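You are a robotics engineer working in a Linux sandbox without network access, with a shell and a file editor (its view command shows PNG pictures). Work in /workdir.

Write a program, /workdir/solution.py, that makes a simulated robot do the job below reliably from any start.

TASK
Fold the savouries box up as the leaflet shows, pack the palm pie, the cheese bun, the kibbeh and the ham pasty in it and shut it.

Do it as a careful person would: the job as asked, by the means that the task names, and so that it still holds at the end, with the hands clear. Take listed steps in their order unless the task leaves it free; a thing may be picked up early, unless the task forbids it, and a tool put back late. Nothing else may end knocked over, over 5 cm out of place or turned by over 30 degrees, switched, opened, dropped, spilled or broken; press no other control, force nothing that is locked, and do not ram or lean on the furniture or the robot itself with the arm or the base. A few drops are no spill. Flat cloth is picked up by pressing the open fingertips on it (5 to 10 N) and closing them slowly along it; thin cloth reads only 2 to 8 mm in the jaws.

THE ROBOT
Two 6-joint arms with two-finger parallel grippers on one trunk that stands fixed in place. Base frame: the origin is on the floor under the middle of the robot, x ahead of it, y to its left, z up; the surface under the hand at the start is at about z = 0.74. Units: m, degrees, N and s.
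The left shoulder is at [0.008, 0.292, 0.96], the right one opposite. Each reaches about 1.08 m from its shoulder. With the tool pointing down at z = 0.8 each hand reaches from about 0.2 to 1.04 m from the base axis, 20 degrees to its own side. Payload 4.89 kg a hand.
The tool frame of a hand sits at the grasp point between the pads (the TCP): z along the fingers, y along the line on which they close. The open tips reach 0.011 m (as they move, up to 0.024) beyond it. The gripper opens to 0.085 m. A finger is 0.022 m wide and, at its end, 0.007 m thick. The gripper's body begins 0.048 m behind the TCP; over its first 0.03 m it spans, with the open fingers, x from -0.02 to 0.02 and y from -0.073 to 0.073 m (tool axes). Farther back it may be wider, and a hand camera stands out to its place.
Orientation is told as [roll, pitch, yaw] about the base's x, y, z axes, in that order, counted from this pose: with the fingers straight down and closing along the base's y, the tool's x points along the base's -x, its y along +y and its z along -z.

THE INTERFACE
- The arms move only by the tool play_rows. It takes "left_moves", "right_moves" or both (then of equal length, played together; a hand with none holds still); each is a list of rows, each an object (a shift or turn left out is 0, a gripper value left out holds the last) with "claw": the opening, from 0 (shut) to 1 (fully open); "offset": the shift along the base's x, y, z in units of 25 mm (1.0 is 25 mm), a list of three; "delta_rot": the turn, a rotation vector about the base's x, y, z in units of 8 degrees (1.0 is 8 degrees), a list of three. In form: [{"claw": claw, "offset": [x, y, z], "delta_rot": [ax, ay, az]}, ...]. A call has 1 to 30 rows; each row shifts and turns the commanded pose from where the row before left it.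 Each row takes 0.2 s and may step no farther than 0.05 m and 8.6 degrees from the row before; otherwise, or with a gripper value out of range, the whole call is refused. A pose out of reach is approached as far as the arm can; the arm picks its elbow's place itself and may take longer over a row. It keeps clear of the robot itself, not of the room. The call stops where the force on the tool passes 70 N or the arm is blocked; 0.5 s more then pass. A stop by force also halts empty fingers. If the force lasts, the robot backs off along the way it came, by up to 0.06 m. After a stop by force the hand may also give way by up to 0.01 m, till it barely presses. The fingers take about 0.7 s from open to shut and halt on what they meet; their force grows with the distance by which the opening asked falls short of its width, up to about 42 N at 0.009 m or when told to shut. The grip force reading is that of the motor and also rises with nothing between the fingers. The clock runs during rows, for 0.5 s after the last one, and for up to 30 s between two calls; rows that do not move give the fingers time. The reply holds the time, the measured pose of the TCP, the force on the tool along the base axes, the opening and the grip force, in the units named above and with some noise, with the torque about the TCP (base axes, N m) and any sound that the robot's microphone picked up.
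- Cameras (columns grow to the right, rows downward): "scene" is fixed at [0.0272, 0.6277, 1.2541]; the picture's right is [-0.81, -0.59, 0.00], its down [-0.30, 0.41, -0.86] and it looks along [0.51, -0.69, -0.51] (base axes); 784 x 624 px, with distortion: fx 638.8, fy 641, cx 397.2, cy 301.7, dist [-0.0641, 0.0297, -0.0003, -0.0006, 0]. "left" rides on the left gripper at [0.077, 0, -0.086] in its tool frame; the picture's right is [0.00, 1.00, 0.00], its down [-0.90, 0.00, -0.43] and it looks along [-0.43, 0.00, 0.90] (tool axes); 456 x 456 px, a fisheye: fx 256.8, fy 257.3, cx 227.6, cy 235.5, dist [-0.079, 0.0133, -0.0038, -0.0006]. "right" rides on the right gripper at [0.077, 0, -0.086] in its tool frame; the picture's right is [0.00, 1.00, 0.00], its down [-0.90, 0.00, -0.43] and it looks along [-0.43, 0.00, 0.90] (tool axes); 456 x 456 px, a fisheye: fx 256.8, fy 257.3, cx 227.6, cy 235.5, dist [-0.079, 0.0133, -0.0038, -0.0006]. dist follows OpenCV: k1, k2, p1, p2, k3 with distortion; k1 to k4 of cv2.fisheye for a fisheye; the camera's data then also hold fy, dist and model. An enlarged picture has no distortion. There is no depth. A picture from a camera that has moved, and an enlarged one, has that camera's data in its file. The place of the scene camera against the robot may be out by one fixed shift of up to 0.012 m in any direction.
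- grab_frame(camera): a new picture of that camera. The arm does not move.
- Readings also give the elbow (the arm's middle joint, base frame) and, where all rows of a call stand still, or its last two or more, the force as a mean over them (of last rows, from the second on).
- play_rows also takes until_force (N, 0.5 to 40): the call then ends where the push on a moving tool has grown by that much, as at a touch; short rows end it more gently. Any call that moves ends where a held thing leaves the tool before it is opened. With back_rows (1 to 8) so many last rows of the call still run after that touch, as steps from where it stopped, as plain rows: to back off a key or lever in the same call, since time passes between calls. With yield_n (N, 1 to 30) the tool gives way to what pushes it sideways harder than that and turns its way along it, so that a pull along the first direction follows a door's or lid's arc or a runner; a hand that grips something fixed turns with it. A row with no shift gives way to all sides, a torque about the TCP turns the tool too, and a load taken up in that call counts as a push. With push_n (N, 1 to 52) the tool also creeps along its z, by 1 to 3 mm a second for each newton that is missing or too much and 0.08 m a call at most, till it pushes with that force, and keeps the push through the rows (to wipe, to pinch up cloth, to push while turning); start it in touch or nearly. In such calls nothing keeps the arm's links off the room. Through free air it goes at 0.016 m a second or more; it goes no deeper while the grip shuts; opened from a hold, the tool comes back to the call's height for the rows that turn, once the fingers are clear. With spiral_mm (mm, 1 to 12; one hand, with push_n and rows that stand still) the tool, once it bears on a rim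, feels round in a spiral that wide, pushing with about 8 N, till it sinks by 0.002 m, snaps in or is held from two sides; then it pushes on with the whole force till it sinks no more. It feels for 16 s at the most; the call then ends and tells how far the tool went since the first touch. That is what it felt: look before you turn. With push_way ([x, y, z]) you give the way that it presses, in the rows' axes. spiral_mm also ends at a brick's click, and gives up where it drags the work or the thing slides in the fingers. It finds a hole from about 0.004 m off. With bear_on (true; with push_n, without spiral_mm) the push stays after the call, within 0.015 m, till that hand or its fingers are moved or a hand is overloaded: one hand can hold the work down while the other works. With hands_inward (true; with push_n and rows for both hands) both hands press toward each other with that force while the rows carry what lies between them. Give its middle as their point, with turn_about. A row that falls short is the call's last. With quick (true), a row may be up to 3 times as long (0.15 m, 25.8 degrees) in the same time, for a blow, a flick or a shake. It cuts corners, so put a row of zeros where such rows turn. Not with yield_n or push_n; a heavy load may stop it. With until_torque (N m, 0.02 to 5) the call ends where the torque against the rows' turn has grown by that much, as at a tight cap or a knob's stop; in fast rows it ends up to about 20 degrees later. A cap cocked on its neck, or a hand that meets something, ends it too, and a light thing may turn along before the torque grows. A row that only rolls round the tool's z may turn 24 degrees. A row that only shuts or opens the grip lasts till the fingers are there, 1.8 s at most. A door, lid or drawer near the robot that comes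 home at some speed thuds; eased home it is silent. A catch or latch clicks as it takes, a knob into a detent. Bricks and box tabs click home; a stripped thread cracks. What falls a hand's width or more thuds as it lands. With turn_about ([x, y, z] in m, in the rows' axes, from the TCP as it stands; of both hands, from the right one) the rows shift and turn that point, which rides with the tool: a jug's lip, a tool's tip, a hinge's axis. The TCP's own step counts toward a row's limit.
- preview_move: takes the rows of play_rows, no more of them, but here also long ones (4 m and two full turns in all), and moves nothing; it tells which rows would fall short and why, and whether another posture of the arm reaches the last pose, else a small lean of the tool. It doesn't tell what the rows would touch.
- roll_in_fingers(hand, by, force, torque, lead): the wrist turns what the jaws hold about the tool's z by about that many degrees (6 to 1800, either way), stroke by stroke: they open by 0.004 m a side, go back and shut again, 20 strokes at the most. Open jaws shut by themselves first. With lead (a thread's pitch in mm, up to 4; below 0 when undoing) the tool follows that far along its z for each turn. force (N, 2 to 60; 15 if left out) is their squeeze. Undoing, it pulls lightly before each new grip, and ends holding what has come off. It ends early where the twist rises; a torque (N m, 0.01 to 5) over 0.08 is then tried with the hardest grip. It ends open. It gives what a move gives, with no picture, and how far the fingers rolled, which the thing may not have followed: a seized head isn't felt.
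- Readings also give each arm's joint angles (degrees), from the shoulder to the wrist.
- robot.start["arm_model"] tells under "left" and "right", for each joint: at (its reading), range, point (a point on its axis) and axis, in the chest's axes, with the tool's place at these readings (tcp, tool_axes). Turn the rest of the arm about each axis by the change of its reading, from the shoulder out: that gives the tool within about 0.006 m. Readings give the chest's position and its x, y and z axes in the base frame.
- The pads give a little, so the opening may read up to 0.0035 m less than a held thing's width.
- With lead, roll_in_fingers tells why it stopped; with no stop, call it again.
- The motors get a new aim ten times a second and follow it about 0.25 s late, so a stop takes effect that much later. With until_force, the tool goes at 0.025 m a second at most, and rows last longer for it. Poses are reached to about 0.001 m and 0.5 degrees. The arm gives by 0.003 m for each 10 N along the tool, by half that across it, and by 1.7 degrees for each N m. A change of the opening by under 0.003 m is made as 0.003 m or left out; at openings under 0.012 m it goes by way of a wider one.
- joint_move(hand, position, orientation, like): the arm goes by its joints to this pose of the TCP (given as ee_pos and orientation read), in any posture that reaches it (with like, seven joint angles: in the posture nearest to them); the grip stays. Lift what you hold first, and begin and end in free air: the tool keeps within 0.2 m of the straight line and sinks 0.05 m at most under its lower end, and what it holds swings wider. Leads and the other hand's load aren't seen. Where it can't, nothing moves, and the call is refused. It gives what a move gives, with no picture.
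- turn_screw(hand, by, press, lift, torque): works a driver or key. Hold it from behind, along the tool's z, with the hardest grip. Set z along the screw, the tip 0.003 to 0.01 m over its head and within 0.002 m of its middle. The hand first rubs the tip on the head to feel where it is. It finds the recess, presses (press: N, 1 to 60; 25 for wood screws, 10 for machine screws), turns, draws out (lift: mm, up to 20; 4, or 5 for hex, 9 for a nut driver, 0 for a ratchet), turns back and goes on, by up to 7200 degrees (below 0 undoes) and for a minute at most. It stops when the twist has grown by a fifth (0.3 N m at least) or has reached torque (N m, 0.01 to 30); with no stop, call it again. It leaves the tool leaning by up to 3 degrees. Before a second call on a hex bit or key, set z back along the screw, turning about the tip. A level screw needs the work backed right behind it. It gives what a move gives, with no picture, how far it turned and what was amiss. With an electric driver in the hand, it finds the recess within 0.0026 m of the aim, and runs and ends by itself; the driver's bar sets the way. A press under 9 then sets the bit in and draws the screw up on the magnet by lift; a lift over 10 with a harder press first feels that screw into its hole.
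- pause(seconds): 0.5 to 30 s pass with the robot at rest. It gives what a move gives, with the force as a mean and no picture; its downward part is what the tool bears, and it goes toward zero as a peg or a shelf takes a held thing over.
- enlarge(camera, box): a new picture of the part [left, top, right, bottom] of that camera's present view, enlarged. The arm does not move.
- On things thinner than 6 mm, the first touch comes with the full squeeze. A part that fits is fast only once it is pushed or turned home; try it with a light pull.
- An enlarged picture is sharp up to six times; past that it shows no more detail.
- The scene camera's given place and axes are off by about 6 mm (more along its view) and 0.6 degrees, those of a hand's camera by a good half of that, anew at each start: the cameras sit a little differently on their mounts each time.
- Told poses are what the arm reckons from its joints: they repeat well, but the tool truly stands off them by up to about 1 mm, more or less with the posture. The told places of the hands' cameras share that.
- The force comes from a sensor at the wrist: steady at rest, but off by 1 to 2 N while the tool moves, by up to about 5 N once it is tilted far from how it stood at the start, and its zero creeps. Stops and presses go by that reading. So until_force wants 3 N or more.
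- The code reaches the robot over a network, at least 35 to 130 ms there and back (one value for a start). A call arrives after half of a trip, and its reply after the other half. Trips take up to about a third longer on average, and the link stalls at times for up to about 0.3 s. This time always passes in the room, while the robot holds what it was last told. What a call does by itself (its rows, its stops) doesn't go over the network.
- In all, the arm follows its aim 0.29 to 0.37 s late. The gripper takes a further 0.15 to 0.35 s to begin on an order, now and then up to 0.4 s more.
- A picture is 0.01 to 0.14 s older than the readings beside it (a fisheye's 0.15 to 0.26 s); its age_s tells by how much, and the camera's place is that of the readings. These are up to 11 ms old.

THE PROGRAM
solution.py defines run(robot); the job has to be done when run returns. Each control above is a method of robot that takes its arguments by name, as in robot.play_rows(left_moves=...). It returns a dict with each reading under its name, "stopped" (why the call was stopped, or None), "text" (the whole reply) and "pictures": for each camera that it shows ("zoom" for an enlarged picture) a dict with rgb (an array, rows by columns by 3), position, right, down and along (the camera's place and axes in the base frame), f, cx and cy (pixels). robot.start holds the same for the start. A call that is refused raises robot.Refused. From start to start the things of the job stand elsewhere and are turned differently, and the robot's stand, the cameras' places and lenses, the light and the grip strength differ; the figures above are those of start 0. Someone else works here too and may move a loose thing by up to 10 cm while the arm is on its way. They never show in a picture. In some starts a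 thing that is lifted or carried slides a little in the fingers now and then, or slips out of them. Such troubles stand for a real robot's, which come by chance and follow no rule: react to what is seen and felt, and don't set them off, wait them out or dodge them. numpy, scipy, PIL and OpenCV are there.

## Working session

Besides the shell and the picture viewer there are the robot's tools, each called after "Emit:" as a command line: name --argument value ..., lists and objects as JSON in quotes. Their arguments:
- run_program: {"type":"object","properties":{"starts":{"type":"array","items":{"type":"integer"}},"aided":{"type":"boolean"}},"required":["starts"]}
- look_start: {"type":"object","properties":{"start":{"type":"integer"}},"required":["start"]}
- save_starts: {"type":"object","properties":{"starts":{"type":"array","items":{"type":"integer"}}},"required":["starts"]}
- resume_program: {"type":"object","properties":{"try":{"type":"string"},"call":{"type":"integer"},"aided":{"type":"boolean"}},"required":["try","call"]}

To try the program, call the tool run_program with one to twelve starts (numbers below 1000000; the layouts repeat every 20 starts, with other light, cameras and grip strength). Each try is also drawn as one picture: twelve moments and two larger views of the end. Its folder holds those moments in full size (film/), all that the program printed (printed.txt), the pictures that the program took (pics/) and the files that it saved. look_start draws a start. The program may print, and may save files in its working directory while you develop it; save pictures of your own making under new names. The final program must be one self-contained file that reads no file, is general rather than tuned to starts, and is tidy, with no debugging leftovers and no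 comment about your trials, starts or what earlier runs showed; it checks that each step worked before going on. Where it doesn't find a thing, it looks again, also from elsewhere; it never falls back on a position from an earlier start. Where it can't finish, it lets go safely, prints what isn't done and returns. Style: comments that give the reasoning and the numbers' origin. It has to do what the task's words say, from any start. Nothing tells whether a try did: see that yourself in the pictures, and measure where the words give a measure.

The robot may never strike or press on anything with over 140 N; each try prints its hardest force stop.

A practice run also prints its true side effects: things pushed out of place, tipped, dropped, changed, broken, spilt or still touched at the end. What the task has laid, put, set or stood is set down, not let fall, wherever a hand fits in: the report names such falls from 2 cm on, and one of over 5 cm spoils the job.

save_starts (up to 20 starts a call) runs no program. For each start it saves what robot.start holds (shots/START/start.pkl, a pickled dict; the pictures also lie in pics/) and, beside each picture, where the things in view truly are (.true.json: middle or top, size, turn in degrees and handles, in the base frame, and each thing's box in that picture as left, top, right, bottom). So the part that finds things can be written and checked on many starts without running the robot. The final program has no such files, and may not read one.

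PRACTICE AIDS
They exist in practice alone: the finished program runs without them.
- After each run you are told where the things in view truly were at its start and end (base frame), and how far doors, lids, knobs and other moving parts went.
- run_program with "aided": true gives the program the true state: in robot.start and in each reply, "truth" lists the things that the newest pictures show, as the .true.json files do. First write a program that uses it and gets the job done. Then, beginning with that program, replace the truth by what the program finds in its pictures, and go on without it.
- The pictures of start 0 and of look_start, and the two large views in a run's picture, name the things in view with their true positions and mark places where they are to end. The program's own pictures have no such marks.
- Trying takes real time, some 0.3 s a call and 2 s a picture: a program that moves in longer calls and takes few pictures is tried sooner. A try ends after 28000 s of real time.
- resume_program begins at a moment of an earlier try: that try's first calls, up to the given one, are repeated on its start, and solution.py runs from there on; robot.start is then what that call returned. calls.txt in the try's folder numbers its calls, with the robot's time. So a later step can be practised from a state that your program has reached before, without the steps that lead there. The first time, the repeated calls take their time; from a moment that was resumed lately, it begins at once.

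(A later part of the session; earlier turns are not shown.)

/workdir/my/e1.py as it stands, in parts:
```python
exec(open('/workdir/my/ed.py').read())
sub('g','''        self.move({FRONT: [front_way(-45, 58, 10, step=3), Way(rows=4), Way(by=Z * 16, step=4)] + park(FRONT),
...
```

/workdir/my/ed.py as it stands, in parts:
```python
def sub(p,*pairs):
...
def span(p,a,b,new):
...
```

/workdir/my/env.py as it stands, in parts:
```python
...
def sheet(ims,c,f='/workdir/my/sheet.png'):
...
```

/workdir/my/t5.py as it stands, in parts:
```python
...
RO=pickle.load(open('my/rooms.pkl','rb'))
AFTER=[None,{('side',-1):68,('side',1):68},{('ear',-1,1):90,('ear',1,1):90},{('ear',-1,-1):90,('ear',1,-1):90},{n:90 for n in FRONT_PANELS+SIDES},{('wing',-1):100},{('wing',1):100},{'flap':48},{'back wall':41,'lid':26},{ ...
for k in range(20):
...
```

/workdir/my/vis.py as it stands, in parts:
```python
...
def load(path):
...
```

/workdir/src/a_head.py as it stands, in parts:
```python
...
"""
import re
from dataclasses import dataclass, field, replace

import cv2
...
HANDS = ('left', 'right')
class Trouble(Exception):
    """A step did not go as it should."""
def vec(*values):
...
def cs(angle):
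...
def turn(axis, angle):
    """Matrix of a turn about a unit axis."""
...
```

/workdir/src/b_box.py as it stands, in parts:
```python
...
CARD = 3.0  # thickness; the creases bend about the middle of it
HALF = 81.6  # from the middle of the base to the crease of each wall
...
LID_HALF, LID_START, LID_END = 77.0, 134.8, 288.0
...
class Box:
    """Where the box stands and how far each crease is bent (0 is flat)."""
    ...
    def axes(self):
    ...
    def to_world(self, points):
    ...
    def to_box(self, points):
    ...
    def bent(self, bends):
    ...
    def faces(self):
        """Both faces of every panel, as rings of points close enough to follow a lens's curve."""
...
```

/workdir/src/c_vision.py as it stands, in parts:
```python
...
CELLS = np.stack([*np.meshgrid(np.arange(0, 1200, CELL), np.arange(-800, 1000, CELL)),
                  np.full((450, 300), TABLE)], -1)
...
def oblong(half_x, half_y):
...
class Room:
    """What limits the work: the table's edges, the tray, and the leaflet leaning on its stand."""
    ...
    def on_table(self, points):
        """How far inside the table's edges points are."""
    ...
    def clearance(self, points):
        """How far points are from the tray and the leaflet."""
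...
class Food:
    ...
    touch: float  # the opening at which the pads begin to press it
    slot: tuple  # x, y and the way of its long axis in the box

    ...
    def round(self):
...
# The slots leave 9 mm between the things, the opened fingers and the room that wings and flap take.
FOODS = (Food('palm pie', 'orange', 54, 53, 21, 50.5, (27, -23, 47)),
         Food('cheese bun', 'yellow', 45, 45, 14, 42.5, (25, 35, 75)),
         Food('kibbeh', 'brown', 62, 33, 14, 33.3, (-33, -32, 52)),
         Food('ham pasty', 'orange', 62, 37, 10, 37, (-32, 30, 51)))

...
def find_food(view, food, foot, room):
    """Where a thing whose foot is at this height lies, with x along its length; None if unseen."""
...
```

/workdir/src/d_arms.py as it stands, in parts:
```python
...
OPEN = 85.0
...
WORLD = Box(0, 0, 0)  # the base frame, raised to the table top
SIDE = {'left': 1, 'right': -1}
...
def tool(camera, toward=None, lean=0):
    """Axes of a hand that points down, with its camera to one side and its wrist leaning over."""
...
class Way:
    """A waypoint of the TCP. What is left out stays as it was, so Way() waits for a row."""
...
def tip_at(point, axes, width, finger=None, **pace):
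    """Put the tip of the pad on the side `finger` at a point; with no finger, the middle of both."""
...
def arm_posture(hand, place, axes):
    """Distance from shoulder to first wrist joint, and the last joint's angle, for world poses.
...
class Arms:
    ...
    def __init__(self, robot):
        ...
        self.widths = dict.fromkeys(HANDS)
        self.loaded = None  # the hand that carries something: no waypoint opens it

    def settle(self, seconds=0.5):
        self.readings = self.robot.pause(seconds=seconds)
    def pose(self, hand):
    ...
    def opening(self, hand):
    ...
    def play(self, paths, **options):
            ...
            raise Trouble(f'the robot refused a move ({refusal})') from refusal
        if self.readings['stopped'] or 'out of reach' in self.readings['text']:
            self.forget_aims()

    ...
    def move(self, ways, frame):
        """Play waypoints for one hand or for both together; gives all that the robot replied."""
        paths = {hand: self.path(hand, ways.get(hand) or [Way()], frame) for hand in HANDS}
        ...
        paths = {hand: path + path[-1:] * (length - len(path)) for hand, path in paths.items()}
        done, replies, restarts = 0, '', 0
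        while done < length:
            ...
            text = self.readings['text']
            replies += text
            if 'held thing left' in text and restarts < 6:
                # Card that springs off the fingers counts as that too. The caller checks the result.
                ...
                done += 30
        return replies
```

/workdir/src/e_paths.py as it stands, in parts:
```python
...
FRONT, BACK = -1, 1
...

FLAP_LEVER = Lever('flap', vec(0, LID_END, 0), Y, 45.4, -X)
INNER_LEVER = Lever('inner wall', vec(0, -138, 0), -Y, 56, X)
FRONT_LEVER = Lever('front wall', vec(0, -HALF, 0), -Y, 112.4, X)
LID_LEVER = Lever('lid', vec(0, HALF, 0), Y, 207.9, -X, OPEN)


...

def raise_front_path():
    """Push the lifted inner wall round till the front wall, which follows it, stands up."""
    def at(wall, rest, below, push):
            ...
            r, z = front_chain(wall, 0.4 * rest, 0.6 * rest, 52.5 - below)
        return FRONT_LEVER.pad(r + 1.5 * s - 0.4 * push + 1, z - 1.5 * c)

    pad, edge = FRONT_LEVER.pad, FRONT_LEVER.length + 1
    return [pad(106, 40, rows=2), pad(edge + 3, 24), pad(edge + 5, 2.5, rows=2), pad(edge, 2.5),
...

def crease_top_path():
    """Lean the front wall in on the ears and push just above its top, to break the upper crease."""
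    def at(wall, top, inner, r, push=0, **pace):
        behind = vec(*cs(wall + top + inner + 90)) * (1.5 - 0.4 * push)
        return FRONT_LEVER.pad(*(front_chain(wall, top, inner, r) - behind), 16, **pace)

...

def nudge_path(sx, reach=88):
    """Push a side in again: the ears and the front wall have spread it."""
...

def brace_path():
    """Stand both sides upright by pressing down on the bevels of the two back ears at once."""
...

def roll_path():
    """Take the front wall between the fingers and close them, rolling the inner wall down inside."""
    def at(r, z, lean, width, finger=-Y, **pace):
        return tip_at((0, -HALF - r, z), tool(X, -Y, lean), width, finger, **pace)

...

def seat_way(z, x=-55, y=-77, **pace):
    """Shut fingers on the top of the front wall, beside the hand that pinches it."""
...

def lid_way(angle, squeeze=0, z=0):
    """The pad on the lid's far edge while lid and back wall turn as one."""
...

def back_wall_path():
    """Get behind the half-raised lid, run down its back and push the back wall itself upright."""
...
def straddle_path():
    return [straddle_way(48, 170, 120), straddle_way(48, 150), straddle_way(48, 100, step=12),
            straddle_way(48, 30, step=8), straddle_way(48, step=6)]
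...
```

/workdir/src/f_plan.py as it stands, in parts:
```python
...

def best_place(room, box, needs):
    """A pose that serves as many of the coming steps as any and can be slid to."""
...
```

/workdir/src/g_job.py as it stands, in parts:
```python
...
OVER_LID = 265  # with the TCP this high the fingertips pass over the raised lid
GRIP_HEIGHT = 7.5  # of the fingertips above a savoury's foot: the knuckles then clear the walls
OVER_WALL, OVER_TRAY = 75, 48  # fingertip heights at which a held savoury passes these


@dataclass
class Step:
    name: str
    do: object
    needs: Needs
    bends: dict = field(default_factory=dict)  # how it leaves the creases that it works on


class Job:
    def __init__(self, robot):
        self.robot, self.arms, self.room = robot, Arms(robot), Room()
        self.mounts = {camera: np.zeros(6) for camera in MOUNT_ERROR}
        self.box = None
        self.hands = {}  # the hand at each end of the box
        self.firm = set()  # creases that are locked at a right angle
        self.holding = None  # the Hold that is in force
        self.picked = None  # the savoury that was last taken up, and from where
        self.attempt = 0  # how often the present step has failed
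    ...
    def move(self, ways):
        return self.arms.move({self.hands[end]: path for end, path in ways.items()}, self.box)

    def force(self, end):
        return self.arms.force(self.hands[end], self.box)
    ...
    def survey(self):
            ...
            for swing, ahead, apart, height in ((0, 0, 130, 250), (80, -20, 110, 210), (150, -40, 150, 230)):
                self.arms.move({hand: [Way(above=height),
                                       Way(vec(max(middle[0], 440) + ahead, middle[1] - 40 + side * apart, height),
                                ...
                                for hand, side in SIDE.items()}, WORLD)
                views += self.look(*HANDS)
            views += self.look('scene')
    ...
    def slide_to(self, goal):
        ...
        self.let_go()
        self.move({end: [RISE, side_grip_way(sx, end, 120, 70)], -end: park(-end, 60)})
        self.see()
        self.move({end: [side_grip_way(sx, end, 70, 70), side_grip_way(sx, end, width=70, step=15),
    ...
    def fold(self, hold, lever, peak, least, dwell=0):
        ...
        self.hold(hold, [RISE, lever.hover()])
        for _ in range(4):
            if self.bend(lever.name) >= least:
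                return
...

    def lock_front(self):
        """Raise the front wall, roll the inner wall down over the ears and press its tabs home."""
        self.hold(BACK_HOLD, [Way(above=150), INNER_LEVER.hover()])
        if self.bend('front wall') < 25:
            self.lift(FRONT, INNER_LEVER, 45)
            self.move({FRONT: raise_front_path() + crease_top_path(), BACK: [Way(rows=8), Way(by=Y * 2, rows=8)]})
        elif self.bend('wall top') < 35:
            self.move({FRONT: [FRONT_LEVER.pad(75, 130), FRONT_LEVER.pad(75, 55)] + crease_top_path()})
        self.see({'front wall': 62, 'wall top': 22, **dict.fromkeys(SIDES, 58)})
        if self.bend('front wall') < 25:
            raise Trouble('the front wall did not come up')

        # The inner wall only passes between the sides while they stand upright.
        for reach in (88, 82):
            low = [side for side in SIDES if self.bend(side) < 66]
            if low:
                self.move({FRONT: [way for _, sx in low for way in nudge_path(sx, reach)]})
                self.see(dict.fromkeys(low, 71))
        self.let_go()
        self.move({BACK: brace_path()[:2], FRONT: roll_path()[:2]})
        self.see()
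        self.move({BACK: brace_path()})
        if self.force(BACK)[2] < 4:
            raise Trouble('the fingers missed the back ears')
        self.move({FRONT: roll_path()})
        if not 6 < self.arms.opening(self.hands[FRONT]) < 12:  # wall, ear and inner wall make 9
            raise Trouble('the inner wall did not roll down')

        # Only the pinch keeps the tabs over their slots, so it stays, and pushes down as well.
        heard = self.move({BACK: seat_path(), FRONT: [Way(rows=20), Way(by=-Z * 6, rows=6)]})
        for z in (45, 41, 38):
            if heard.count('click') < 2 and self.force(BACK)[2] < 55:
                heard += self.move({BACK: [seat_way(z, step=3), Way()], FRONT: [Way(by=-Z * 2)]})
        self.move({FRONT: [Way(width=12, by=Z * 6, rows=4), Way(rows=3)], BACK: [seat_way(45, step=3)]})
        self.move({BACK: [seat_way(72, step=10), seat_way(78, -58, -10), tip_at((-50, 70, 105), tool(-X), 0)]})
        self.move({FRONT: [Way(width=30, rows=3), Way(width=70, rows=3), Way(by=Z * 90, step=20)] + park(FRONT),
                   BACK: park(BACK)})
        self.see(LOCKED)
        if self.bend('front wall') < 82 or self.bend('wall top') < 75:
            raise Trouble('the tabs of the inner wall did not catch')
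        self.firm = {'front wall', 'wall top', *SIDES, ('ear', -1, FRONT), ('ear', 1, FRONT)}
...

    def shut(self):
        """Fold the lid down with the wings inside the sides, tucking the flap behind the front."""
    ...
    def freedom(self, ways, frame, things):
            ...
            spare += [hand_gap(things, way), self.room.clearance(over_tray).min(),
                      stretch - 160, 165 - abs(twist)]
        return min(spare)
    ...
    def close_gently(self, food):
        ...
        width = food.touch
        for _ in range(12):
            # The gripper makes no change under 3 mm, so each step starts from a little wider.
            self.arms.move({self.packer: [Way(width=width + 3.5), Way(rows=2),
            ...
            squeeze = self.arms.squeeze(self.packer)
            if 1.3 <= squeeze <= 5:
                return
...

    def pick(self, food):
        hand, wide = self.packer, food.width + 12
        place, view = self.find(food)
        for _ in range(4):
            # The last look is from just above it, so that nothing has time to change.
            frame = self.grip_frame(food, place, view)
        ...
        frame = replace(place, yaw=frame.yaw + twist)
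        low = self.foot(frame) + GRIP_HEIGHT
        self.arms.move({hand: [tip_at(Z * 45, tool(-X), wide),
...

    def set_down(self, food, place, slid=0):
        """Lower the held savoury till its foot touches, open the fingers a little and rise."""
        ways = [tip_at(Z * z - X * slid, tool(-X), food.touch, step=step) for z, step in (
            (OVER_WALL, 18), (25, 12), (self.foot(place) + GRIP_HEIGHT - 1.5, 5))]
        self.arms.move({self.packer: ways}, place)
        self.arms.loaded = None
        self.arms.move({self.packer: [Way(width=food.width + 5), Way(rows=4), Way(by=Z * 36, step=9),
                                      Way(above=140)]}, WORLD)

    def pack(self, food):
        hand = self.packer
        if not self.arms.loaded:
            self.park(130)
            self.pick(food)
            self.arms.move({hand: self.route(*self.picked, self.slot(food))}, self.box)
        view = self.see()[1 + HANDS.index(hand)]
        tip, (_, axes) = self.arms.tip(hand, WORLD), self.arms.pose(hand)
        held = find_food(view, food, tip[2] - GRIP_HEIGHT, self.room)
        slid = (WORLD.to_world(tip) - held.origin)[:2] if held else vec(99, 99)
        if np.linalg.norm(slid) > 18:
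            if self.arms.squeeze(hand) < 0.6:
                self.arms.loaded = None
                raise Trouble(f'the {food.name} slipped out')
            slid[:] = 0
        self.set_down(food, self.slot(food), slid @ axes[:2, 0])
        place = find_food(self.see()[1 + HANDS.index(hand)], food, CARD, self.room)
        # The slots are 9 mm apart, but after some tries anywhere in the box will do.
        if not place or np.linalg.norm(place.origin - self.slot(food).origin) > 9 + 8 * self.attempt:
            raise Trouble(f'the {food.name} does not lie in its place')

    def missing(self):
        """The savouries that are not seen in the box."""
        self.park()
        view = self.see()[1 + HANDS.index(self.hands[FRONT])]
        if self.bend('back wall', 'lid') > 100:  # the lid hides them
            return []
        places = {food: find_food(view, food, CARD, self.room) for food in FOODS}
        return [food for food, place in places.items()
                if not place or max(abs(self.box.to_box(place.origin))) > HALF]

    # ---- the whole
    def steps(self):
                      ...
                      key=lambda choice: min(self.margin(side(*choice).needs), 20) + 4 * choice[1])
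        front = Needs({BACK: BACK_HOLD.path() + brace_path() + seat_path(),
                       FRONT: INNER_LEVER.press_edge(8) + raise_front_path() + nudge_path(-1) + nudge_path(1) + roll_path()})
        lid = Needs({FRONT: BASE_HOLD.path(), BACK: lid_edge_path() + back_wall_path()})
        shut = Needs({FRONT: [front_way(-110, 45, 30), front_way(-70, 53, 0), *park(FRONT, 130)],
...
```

```bash
cd /workdir
cat my/ed.py; python3 - <<'E'
exec(open('/workdir/my/ed.py').read())
# ---- paths
span('e','def nudge_path(','def brace_path(','''def nudge_path(sx):
    """Push a side nearly upright. Its crease rubs, so it stays at 70 from there, not at 54."""
    def at(x, z, **pace):
        return tip_at((x * sx, -30, z), tool(-Y), 0, **pace)

    # The arm lags, so it waits till it is down: else the fingertips would land on the top edge.
    return [RISE, at(135, 115), Way(), at(135, 32), Way(rows=3), at(99, 32, step=12), Way(rows=2),
            at(125, 32, step=12), at(125, 115), Way()]


''')
span('e','def lid_way(','def back_wall_path(','''def flap_way(wall, lid, flap, width=0, raised=0, **pace):
    """Fingers round the flap, 18 mm from its crease, when the three creases have these bends."""
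    y, z = (vec(HALF, 1.5) + (LID_START - HALF) * vec(*cs(wall))
            + (LID_END - LID_START) * vec(*cs(wall + lid)) + (18 + raised) * vec(*cs(wall + lid + flap)))
    return tip_at((0, y, z), tool(-X, Y, 90 - wall - lid - flap), width, **pace)


def lid_path():
    """Lead the pinched flap so that the back crease and the lid's crease break in turn.

    Pushed from behind, the weaker one would take all the bend. The lid's crease is kept a little
    bent, so that the card never pulls taut, and the flap is never straightened.
    """
    bends = [(0, 0, 75), (2, 8, 68), (7, 16, 60), (14, 22, 52), (32, 22, 44), (50, 22, 40),
             (36, 38, 40), (20, 55, 40), (20, 42, 44), (22, 28, 46)]
    return [flap_way(*(vec(*a) + (vec(*b) - a) * share), step=12)
            for a, b in zip(bends, bends[1:]) for share in (1 / 3, 2 / 3, 1)]


''')
sub('e',"LID_LEVER = Lever('lid', vec(0, HALF, 0), Y, 207.9, -X, OPEN)\n","")
sub('e',"[straddle_way(48, 170, 120), straddle_way(48, 150),","[straddle_way(48, 195, 130), straddle_way(48, 190, 80), straddle_way(48, 150),")
# ---- arms
sub('d',"        self.loaded = None  # the hand that carries something: no waypoint opens it\n","        self.loaded = None  # the hand that carries something: no waypoint opens it\n        self.clicks = 0  # how many the microphone has picked up\n")
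sub('d',"        if self.readings['stopped'] or 'out of reach' in self.readings['text']:\n","        self.clicks += self.readings['text'].count('click')\n        if self.readings['stopped'] or 'out of reach' in self.readings['text']:\n")
sub('d','''for both together; gives all that the robot replied."""''','''for both together."""''',
 "done, replies, restarts = 0, '', 0","done, restarts = 0, 0","            replies += text\n","","        return replies\n","",
 "'held thing left' in text and restarts < 6:","'held thing left' in text and not self.loaded and restarts < 6:")
# ---- food
sub('c',"    slot: tuple","    grip: float  # height of the fingertips above its foot: below its widest, or it slips out\n    slot: tuple",
 "21, 50.5, (27","21, 50.5, 7.5, (27","14, 42.5, (25","14, 42.5, 7.5, (25","14, 33.3, (-33","14, 33.3, 7.5, (-33","10, 37, (-32","10, 37.5, 3.3, (-32")
# ---- job
sub('g',"GRIP_HEIGHT = 7.5  # of the fingertips above a savoury's foot: the knuckles then clear the walls\n","LOWEST_IN_BOX = 7  # with the fingertips this high the knuckles still clear the walls\n",
 "        return self.arms.move({self.hands[end]","        self.arms.move({self.hands[end]",
 "low = self.foot(frame) + GRIP_HEIGHT","low = self.foot(frame) + food.grip",
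 "if 1.3 <= squeeze <= 5:","if 1.9 <= squeeze <= 5:","for _ in range(12):\n            # The gripper","for _ in range(14):\n            # The gripper",
 "        self.move({end: [RISE, side_grip_way(sx, end, 120, 70)], -end: park(-end, 60)})\n","        self.move({-end: park(-end, 60)})\n        self.move({end: [RISE, side_grip_way(sx, end, 120, 70)]})\n",
 "stretch - 160, 165 - abs(twist)]","stretch - 160, 165 - abs(twist), frame.to_world(way.place)[0] - 230]",
 "lid = Needs({FRONT: BASE_HOLD.path(), BACK: lid_edge_path() + back_wall_path()})","lid = Needs({FRONT: BASE_HOLD.path(), BACK: [flap_way(0, 0, 75, OPEN), *lid_path(), *back_wall_path()]})")
span('g',"                self.arms.move({hand: [Way(above=height),","                views += self.look(*HANDS)","""                with suppress(Trouble):  # a view from short of the aim is as good
                    self.arms.move({hand: [Way(above=height),
                                           Way(vec(max(middle[0], 440) + ahead, middle[1] - 40 + side * apart, height),
                                               tool(turn(Z, -side * swing) @ -X), OPEN)]
                                    for hand, side in SIDE.items()}, WORLD)
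""")
sub('a',"import re\n","import re\nfrom contextlib import suppress\n")
span('g',"    def lock_front(self):","    def shut(self):",'''    def lock_front(self):
        """Raise the front wall, roll the inner wall down over the ears and press its tabs home."""
        if self.bend('front wall') < 82 or self.arms.clicks < 2:
            self.arms.clicks = 0
            self.raise_front()
            self.roll_front()
            self.seat_front()
            self.see(LOCKED)
        # Left to itself the wall leans out at 65. Tabs that went home before do not click again.
        if self.bend('front wall') < 82 or self.bend('wall top') < 60 or self.arms.clicks + self.attempt < 2:
            raise Trouble('the tabs of the inner wall did not catch')
        self.firm = {'front wall', 'wall top', *SIDES, ('ear', -1, FRONT), ('ear', 1, FRONT)}
        self.box = self.box.bent(dict.fromkeys(self.firm, 89.5))

    def raise_front(self):
        self.hold(BACK_HOLD, [Way(above=150), INNER_LEVER.hover()])
        if self.bend('front wall') < 25:
            self.lift(FRONT, INNER_LEVER, 45)
            self.move({FRONT: raise_front_path() + crease_top_path(), BACK: [Way(rows=8), Way(by=Y * 2, rows=8)]})
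            self.see({'front wall': 62, 'wall top': 20, **dict.fromkeys(SIDES, 58)})
        if self.bend('front wall') < 25:
            raise Trouble('the front wall did not come up')
        for _ in range(3):
            low = [side for side in SIDES if self.bend(side) < 66]
            if low:
                self.move({FRONT: [way for _, sx in low for way in nudge_path(sx)]})
                self.see(dict.fromkeys(low, 70))
        if min(map(self.bend, SIDES)) < 60:
            raise Trouble('a side leans out too far to be braced')

    def roll_front(self):
        """The inner wall only passes between the sides while the other hand holds them upright."""
        self.let_go()
        self.move({BACK: brace_path()[:2], FRONT: roll_path()[:2]})
        self.see()
        self.move({BACK: brace_path()})
        if self.force(BACK)[2] < 4:
            raise Trouble('the fingers missed the back ears')
        self.move({FRONT: roll_path()})
        # Wall, ear and inner wall make 9 mm, and up to 13 while the top is not yet bent square.
        if not 6 < self.arms.opening(self.hands[FRONT]) < 14:
            raise Trouble('the inner wall did not roll down')

    def seat_front(self):
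        """Only the pinch keeps the tabs over their slots, so it stays, and pushes down as well."""
        self.move({BACK: seat_path(), FRONT: [Way(rows=20), Way(by=-Z * 6, rows=6)]})
        for z in (45, 41, 38):
            if self.arms.clicks < 2 and self.force(BACK)[2] < 55:
                self.move({BACK: [seat_way(z, step=3), Way()], FRONT: [Way(by=-Z * 2)]})
        self.move({FRONT: [Way(width=12, by=Z * 6, rows=4), Way(rows=3)], BACK: [seat_way(45, step=3)]})
        self.move({BACK: [seat_way(72, step=10), seat_way(78, -58, -10), tip_at((-50, 70, 105), tool(-X), 0)]})
        self.move({FRONT: [Way(width=30, rows=3), Way(width=70, rows=3), Way(by=Z * 90, step=20)] + park(FRONT),
                   BACK: park(BACK)})

    def raise_lid(self):
        """Take the lid by its flap to break both its creases, then stand the back wall up."""
        def round_flap(*more, **pace):
            wall, lid = self.bend('back wall'), self.bend('lid')
            return flap_way(wall, lid, np.clip(75 - wall - lid, 46, 75), *more, **pace)

        self.hold(BASE_HOLD, [Way(above=OVER_LID - 75), round_flap(OPEN, 100)])
        if self.bend('back wall') < 12 or self.bend('back wall', 'lid') < 35:
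            self.move({BACK: [round_flap(OPEN, 40), round_flap(OPEN, step=10), Way(rows=2),
                              round_flap(20, rows=4), Way(rows=3), round_flap(), Way(rows=4)]})
            self.move({BACK: lid_path()})
            self.move({BACK: [Way(width=60), Way(rows=5), flap_way(22, 28, 46, 60, 45, step=12), Way(by=Y * 70)]})
            self.see({'back wall': 22, 'lid': 27})
        if self.bend('back wall') < 8 or self.bend('back wall', 'lid') < 30:
            raise Trouble('the lid did not come up')
        self.move({BACK: back_wall_path()})
        self.park()
        self.see(RAISED)
        if self.bend('back wall', 'lid') < 55:
            raise Trouble('the lid does not stay up')

''')
span('g',"    def set_down(self","    def missing(self",'''    def set_down(self, food, place, slid=0):
        """Lower the held savoury till its foot touches, open the fingers a little and rise."""
        def at(z, step):
            return tip_at(Z * z - X * slid, tool(-X), food.touch, step=step)

        hand, squeeze = self.packer, self.arms.squeeze(self.packer)
        self.arms.move({hand: [at(OVER_WALL, 18), at(38, 12)]}, place)
        if self.arms.squeeze(hand) < 0.5 < squeeze - 0.5:  # the fingers would come down on it
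            raise Trouble(f'the {food.name} slipped out')
        low = max(self.foot(place) + food.grip - 1.5, LOWEST_IN_BOX)
        self.arms.move({hand: [at(25, 12), at(low, 5)]}, place)
        self.arms.loaded = None
        self.arms.move({hand: [Way(width=food.width + 5), Way(rows=4), Way(by=Z * 36, step=9), Way(above=140)]}, WORLD)

    def slide_in_grip(self, food):
        """How far the held savoury has slid along the pads. If it is gone, the hand is free."""
        hand = self.packer
        view = self.see()[1 + HANDS.index(hand)]
        tip, (_, axes) = self.arms.tip(hand, WORLD), self.arms.pose(hand)
        held = find_food(view, food, tip[2] - food.grip, self.room)
        if held and np.linalg.norm((WORLD.to_world(tip) - held.origin)[:2]) < 18:
            return (WORLD.to_world(tip) - held.origin)[:2] @ axes[:2, 0]
        if self.arms.squeeze(hand) < 0.6:
            self.arms.loaded = None
        return 0

    def in_place(self, food, place):
        """The slots are 9 mm apart, but after some tries anywhere near will do."""
        return place and np.linalg.norm(place.origin - self.slot(food).origin) < 9 + 6 * self.attempt

    def pack(self, food):
        if self.arms.loaded:
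            self.slide_in_grip(food)
        if not self.arms.loaded:
            self.park(130)
            place, view = self.find(food)
            if self.in_place(food, place):
                return
            self.pick(food, place, view)
            self.arms.move({self.packer: self.route(*self.picked, self.slot(food))}, self.box)
        slid = self.slide_in_grip(food)
        if not self.arms.loaded:
            raise Trouble(f'the {food.name} slipped out')
        self.set_down(food, self.slot(food), slid)
        view = self.see()[1 + HANDS.index(self.packer)]
        if not self.in_place(food, find_food(view, food, CARD, self.room)):
            raise Trouble(f'the {food.name} does not lie in its place')

''')
sub('g',"    def pick(self, food):\n","    def pick(self, food, place, view):\n","        place, view = self.find(food)\n        for _ in range(4):\n            # The last","        for _ in range(4):\n            # The last")
E
sed -i 's/FRONT_PANELS+SIDES/LOCKED/' my/t5.py
cat > /tmp/t.py <<'E'
exec(open('/workdir/my/env.py').read())
box=Box(0,0,0,{**dict.fromkeys(['front wall','wall top',*SIDES],90),**{('ear',a,b):90 for a in(-1,1) for b in(-1,1)},**RAISED,('wing',-1):96,('wing',1):96,'flap':46})
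P=upright_points(box)
for f in FOODS:
    fr=Box(*f.slot); print(f.name,[round(hand_gap(fr.to_box(P),tip_at(Z*z,tool(-X),f.width+5)),1) for z in (4,5,6,7,8,9,10)])
for w in lid_path()[2::3]: print(w.place, round(np.degrees(np.arctan2(-w.axes[1,2],-w.axes[2,2]))))
E
python3 /tmp/t.py; python3 my/t5.py
```

```text
def sub(p,*pairs):
    p='/workdir/src/'+__import__('glob').glob(p+'_*.py',root_dir='/workdir/src')[0]; s=open(p).read()
    for a,b in zip(pairs[::2],pairs[1::2]):
        assert s.count(a)==1,(p,a,s.count(a)); s=s.replace(a,b)
    open(p,'w').write(s)
def span(p,a,b,new):
    p='/workdir/src/'+__import__('glob').glob(p+'_*.py',root_dir='/workdir/src')[0]; s=open(p).read()
    i=s.index(a); j=s.index(b,i) if b else len(s); open(p,'w').write(s[:i]+new+s[j:])
palm pie [np.float64(-0.0), np.float64(-0.0), np.float64(-0.0), np.float64(-0.0), np.float64(-0.0), np.float64(-0.0), np.float64(-0.0)]
cheese bun [np.float64(-2.6), np.float64(-2.6), np.float64(-2.6), np.float64(-2.6), np.float64(-2.6), np.float64(-2.6), np.float64(-2.6)]
kibbeh [np.float64(-0.7), np.float64(-0.4), np.float64(-0.4), np.float64(-0.4), np.float64(-0.4), np.float64(-0.4), np.float64(-0.4)]
ham pasty [np.float64(-0.9), np.float64(0.1), np.float64(0.3), np.float64(0.3), np.float64(0.3), np.float64(0.3), np.float64(0.3)]
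[  0.  294.4  71.2] 12
[  0.  280.6 109.7] 7
[  0.  258.6 146.6] 2
[  0.  210.9 195.4] -8
[  0.  147.3 227.1] -22
[  0.  149.7 218.6] -24
[  0.  153.4 205.9] -25
[  0.  191.9 195.5] -16
[  0.  225.  180.7] -6
0 [469 -33  24] -1,1: 19 19 19 10 [460,60,-10] 32 40 69 63 121 46 1s
1 [426 181  -3] 1,1: 7 7 [470,345,-15] 21 25 [480,210,-5] 23 23 23 43 60 42 1s
2 [428 223  -6] 1,1: 55 [530,390,0] 38 32 [480,210,-5] 23 23 23 23 43 82 42 1s
3 [516  64  18] -1,1: 47 47 47 46 [520,120,-5] 33 67 69 69 89 67 1s
4 [435 197  41] -1,1: 73 [440,105,-15] 21 21 21 21 21 [440,105,0] 42 99 92 42 2s
5 [463 300   6] 1,1: 51 [500,270,-5] 28 26 32 12 12 12 12 70 42 1s
6 [425 138  11] -1,1: 11 11 [500,210,-5] 34 35 39 37 37 37 94 42 1s
7 [480 281 -47] -1,1: 40 [500,225,-5] 89 31 48 33 31 31 31 89 42 1s
8 [427  94 -12] -1,1: 65 75 23 38 60 8 87 87 87 67 0s
9 [528  41 -24] -1,1: 25 25 25 25 25 52 21 90 77 42 0s
10 [462 169  17] -1,1: 56 56 [490,135,-5] 39 34 41 33 43 71 111 74 1s
11 [ 418  319 -174] 1,1: 63 7 26 [400,120,-215] 33 33 [380,270,-180] 37 37 37 35 52 2s
12 [528 195 -27] -1,1: 27 [500,210,-15] 31 31 31 31 35 35 35 55 44 1s
13 [571 190  -9] -1,1: 26 20 47 [520,195,0] 32 32 40 40 40 46 42 0s
14 [504 126  35] -1,1: 52 [520,180,0] 70 54 51 35 40 46 46 98 48 1s
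15 [473 208  19] -1,1: 30 30 [500,225,-10] 27 32 27 30 30 30 83 56 1s
16 [541  90  -9] -1,1: 103 90 103 82 38 72 72 72 103 80 0s
17 [414 271 -20] 1,1: 62 [510,225,-15] 37 37 37 27 26 26 26 88 42 1s
18 [593 204  61] -1,1: 15 [530,180,0] 58 58 47 33 43 43 43 58 58 1s
19 [380 236  19] 1,1: 81 [500,150,25] 32 32 32 [650,-30,35] 25 [610,-60,30] 33 33 [610,-60,15] 38 38 38 4s
```

```bash
cd /workdir && cat > my/t11.py <<'E'
exec(open('/workdir/my/env.py').read())
RO=pickle.load(open('my/rooms.pkl','rb'))
def job(k):
    b,e,t,l=RO[k]; j=Job.__new__(Job); r=j.room=Room(); r.edges=e; r.tray=Box(*t); r.leaflet=Box(*l); j.box=Box(*b); return j
def draw(j,box,ways=None):
    im=np.full((520,480,3),255,np.uint8); P=lambda p:np.int32(np.stack([(700-p[...,1])*0.4,(1150-p[...,0])*0.4],-1))
    on=j.room.on_table(CELLS)>0
    for p in P(CELLS[on][::3]): 
        if 0<=p[0]<480 and 0<=p[1]<520: im[p[1],p[0]]=(200,200,120)
    for f,h in((j.room.tray,(90,90)),(j.room.leaflet,(96,210))): cv2.polylines(im,[P(f.to_world(np.c_[oblong(*h),np.zeros(4)]))],True,(0,0,200))
    for r in box.faces()[::2]: cv2.polylines(im,[P(r)],True,(0,0,0))
    for s in(1,-1): cv2.circle(im,tuple(P(vec(60,420*s,0)).tolist()),20,(255,0,0))
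    return im
def why(j,needs,box):
    out=[]
    for end,ways in needs.ways.items():
        W=[w for w in ways if w.place is not None]; h=hands_for(box.yaw)[end]
        tcp=box.to_world(np.array([w.place for w in W])); st,tw=arm_posture(h,tcp,box.axes@np.array([w.axes for w in W]))
        cl=[j.room.clearance(box.to_world(hand_corners(w))).min() for w in W]
        out.append(f"{h}: st {st.min():.0f}..{st.max():.0f} tw {tw.min():.0f}..{tw.max():.0f} x {tcp[:,0].min():.0f} clear {min(cl):.0f}@{np.argmin(cl)}/{len(W)}")
    return ' | '.join(out)+f' | card {j.room.clearance(box.to_world(card_points(box))).min():.0f}'
if __name__=='__main__':
    ims=[]
    for k in (19,11,5):
        j=job(k); ims.append(draw(j,j.box)); S=j.steps(); print(k,RO[k][2][:3],RO[k][3][:3])
        for pose in {19:[(480,135,15),(500,150,25),(520,60,20),(610,-60,30)],11:[(400,120,-215),(430,195,-210),(420,200,-180)],5:[(500,270,-5)]}[k]:
            b=Box(*pose,{**dict.fromkeys(SIDES,70)})
            for i in (3,4): print(' ',pose,i,round(j.margin(S[i].needs,b)),why(j,S[i].needs,b))
    cv2.imwrite('my/sheet.png',np.hstack(ims))
E
python3 my/t11.py
```

```text
19 (np.float64(436.0), np.float64(-188.0), 18) (np.float64(708.0), np.float64(376.0), 16)
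  (480, 135, 15) 3 20 left: st 268..296 tw 12..12 x 465 clear 174@3/4 | right: st 390..675 tw 62..77 x 384 clear 67@3/24 | card 10
  (480, 135, 15) 4 -21 left: st 268..372 tw -65..57 x 414 clear 90@18/19 | right: st 451..699 tw -179..180 x 357 clear 29@1/64 | card 10
  (500, 150, 25) 3 32 left: st 258..284 tw 21..21 x 476 clear 161@3/4 | right: st 423..718 tw 75..85 x 433 clear 32@19/24 | card 22
  (500, 150, 25) 4 -20 left: st 258..406 tw -56..64 x 425 clear 90@18/19 | right: st 478..738 tw -180..180 x 390 clear 27@42/64 | card 22
  (520, 60, 20) 3 -26 left: st 326..345 tw 28..28 x 500 clear 154@0/4 | right: st 368..665 tw 78..88 x 438 clear -26@3/24 | card -16
  (520, 60, 20) 4 -20 left: st 326..476 tw -51..65 x 449 clear 27@17/19 | right: st 422..685 tw -180..180 x 403 clear 44@42/64 | card -16
  (610, -60, 30) 3 -9 left: st 457..467 tw 52..52 x 581 clear 65@3/4 | right: st 409..703 tw 101..115 x 555 clear -9@2/24 | card 15
  (610, -60, 30) 4 -1 left: st 457..662 tw -33..76 x 532 clear 45@13/19 | right: st 411..699 tw -169..104 x 508 clear -1@37/64 | card 15
11 (np.float64(464.0), np.float64(-208.0), -42) (np.float64(728.0), np.float64(372.0), 2)
  (400, 120, -215) 3 33 right: st 354..364 tw 103..103 x 367 clear 64@2/4 | left: st 195..501 tw -129..-104 x 353 clear 39@2/24 | card 23
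  (400, 120, -215) 4 33 right: st 354..630 tw 11..115 x 355 clear 64@2/19 | left: st 202..497 tw -111..-14 x 307 clear 102@3/64 | card 23
  (430, 195, -210) 3 9 right: st 436..445 tw 106..106 x 401 clear 97@1/4 | left: st 191..491 tw -138..-108 x 375 clear 9@2/24 | card 30
  (430, 195, -210) 4 24 right: st 436..719 tw 13..116 x 391 clear 40@18/19 | left: st 184..480 tw -121..-20 x 328 clear 77@37/64 | card 30
  (420, 200, -180) 3 -57 right: st 460..472 tw 143..143 x 420 clear 107@1/4 | left: st 103..419 tw -102..-82 x 285 clear 65@2/24 | card -36
  (420, 200, -180) 4 -26 right: st 460..793 tw 46..143 x 420 clear 65@18/19 | left: st 180..443 tw -84..9 x 285 clear 82@37/64 | card -36
5 (np.float64(444.0), np.float64(-80.0), 42) (np.float64(816.0), np.float64(148.0), 8)
  (500, 270, -5) 3 32 left: st 341..376 tw -26..-26 x 505 clear 163@3/4 | right: st 529..741 tw 31..51 x 354 clear 76@3/24 | card 22
  (500, 270, -5) 4 12 left: st 172..376 tw -103..11 x 426 clear 104@18/19 | right: st 466..771 tw 30..145 x 363 clear 11@2/64 | card 22
```

View /workdir/my/sheet.png

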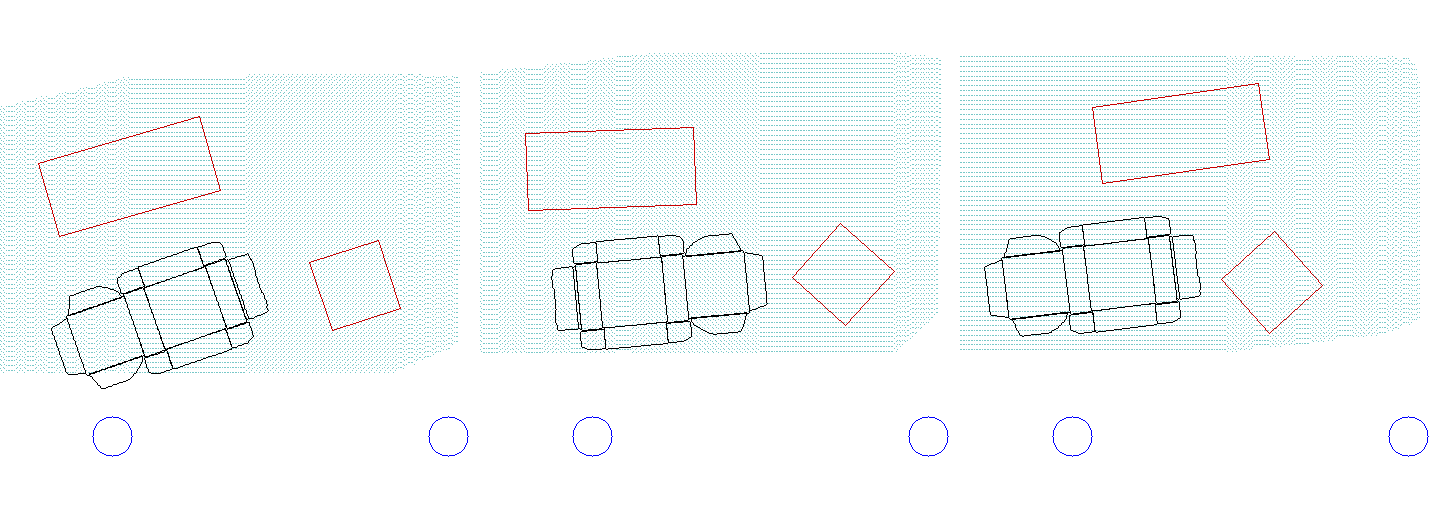

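```bash
cd /workdir && python3 - <<'E'
exec(open('/workdir/my/ed.py').read())
sub('e',"""FLAP_LEVER = Lever('flap', vec(0, LID_END, 0), Y, 45.4, -X)
INNER_LEVER = Lever('inner wall', vec(0, -138, 0), -Y, 56, X)
FRONT_LEVER = Lever('front wall', vec(0, -HALF, 0), -Y, 112.4, X)
""","""def inner_lever(camera):
    return Lever('inner wall', vec(0, -138, 0), -Y, 56, camera)


def front_lever(camera):
    return Lever('front wall', vec(0, -HALF, 0), -Y, 112.4, camera)


FLAP_LEVER = Lever('flap', vec(0, LID_END, 0), Y, 45.4, -X)
""",
"def raise_front_path():","def raise_front_path(camera):",
"return FRONT_LEVER.pad(r + 1.5 * s","return pad(r + 1.5 * s",
"pad, edge = FRONT_LEVER.pad, FRONT_LEVER.length + 1","pad, edge = front_lever(camera).pad, front_lever(camera).length + 1",
"def crease_top_path():","def crease_top_path(camera):","return FRONT_LEVER.pad(*(front","return front_lever(camera).pad(*(front",
"def roll_path():","def roll_path(camera):","tool(X, -Y, lean), width, finger","tool(camera, -Y, lean), width, finger")
span('e',"def seat_way(","def flap_way(",'''def seat_way(camera, z, out=55, y=-77, lean=30, **pace):
    """Shut fingers on the top of the front wall, beside the pinching hand and off its camera."""
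    return tip_at(vec(0, y, z) - camera * out, tool(-camera, -camera, lean), 0, **pace)


def seat_approach(camera):
    return [seat_way(camera, 105, 50, 70, 0), seat_way(camera, 78, 58, -10), seat_way(camera, 72)]


def seat_path(camera):
    return [Way(by=Z * 20, step=8), RISE, *seat_approach(camera),
            seat_way(camera, 56, step=4), seat_way(camera, 50, step=3), Way()]


''')
sub('f',"def best_place(",'''@dataclass
class Either:
    """What a step needs that can be done in more than one way."""
    choices: list

    def margin(self, room, box, poses):
        return np.max([needs.margin(room, box, poses) for needs in self.choices], 0)


def front_needs(camera):
    """Locking the front wall, with the front hand's camera to this side."""
    return Needs({BACK: BACK_HOLD.path() + brace_path() + seat_path(camera),
                  FRONT: [*inner_lever(camera).press_edge(8), *raise_front_path(camera),
                          *nudge_path(-1), *nudge_path(1), *roll_path(camera)]})


def best_place(''')
sub('g',"""            self.raise_front()
            self.roll_front()
            self.seat_front()
""","""            camera = max((X, -X), key=lambda camera: self.margin(front_needs(camera)))
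            self.raise_front(camera)
            self.roll_front(camera)
            self.seat_front(camera)
""","def raise_front(self):","def raise_front(self, camera):","def roll_front(self):","def roll_front(self, camera):","def seat_front(self):","def seat_front(self, camera):",
"INNER_LEVER.hover()","inner_lever(camera).hover()","self.lift(FRONT, INNER_LEVER, 45)","self.lift(FRONT, inner_lever(camera), 45)",
"raise_front_path() + crease_top_path(), BACK","raise_front_path(camera) + crease_top_path(camera),\n                       BACK",
"roll_path()[:2]","roll_path(camera)[:2]","FRONT: roll_path()})\n        # Wall","FRONT: roll_path(camera)})\n        # Wall",
"BACK: seat_path(), FRONT: [Way(rows=20), Way(by=-Z * 6, rows=6)]})","BACK: press, FRONT: [Way(rows=self.rows(BACK, press) - 9), Way(by=-Z * 6, rows=6)]})",
'''and pushes down as well."""\n''','''and pushes down as well."""\n        press = seat_path(camera)\n''',
"[seat_way(z, step=3), Way()]","[seat_way(camera, z, step=3), Way()]","[seat_way(45, step=3)]","[seat_way(camera, 45, step=3)]",
"[seat_way(72, step=10), seat_way(78, -58, -10), tip_at((-50, 70, 105), tool(-X), 0)]","[seat_way(camera, 72, step=10), *seat_approach(camera)[::-1]]",
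"    def force(self, end):","    def rows(self, end, ways):\n        return len(self.arms.path(self.hands[end], ways, self.box))\n\n    def force(self, end):")
span('g',"        front = Needs({BACK: BACK_HOLD","        lid = Needs(","        front = Either([front_needs(X), front_needs(-X)])\n")
E
python3 my/t5.py; grep -n "FRONT_LEVER\|INNER_LEVER\|GRIP_HEIGHT" src/*
```

```text
0 [469 -33  24] -1,1: 19 19 19 10 19 12 12 [470,-30,0] 72 90 42 1s
1 [426 181  -3] 1,1: 7 7 [470,345,-15] 21 25 [480,210,-5] 23 23 23 43 60 42 2s
2 [428 223  -6] 1,1: 55 [530,390,0] 38 32 [480,210,-5] 23 23 23 23 43 82 42 1s
3 [516  64  18] -1,1: 47 47 47 46 10 13 13 7 61 42 0s
4 [435 197  41] -1,1: 73 [440,105,-15] 21 21 21 21 21 [440,105,0] 42 99 92 42 2s
5 [463 300   6] 1,1: 51 [470,255,-35] 20 20 20 20 [520,210,0] 34 34 34 66 37 5s
6 [425 138  11] -1,1: 11 11 [500,210,-5] 34 35 39 37 37 37 94 42 1s
7 [480 281 -47] -1,1: 40 [500,225,-5] 89 31 48 33 31 31 31 89 42 1s
8 [427  94 -12] -1,1: 65 75 23 38 60 8 87 87 87 67 0s
9 [528  41 -24] -1,1: 25 25 25 25 25 52 21 90 77 42 0s
10 [462 169  17] -1,1: 56 56 [490,135,-5] 39 34 41 33 43 71 111 74 1s
11 [ 418  319 -174] 1,1: 63 7 26 [400,120,-215] 33 [470,255,-200] 29 45 45 45 46 70 3s
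12 [528 195 -27] -1,1: 27 [500,210,-15] 31 31 31 31 35 35 35 55 44 1s
13 [571 190  -9] -1,1: 26 20 47 [520,195,0] 32 32 40 40 40 46 42 1s
14 [504 126  35] -1,1: 52 [520,180,0] 70 54 51 35 40 46 46 98 48 2s
15 [473 208  19] -1,1: 30 30 [500,225,-10] 27 32 27 30 30 30 83 56 2s
16 [541  90  -9] -1,1: 103 90 103 82 38 72 72 72 103 80 0s
17 [414 271 -20] 1,1: 62 [510,225,-15] 37 37 37 27 26 26 26 88 42 1s
18 [593 204  61] -1,1: 15 [530,180,0] 58 58 47 33 43 43 43 58 58 1s
19 [380 236  19] 1,1: 81 [480,150,20] 30 27 30 30 [550,60,25] 33 33 33 33 33 1s
```

```bash
cd /workdir; ./dv.py tries=3
```

```text
(no output)
```

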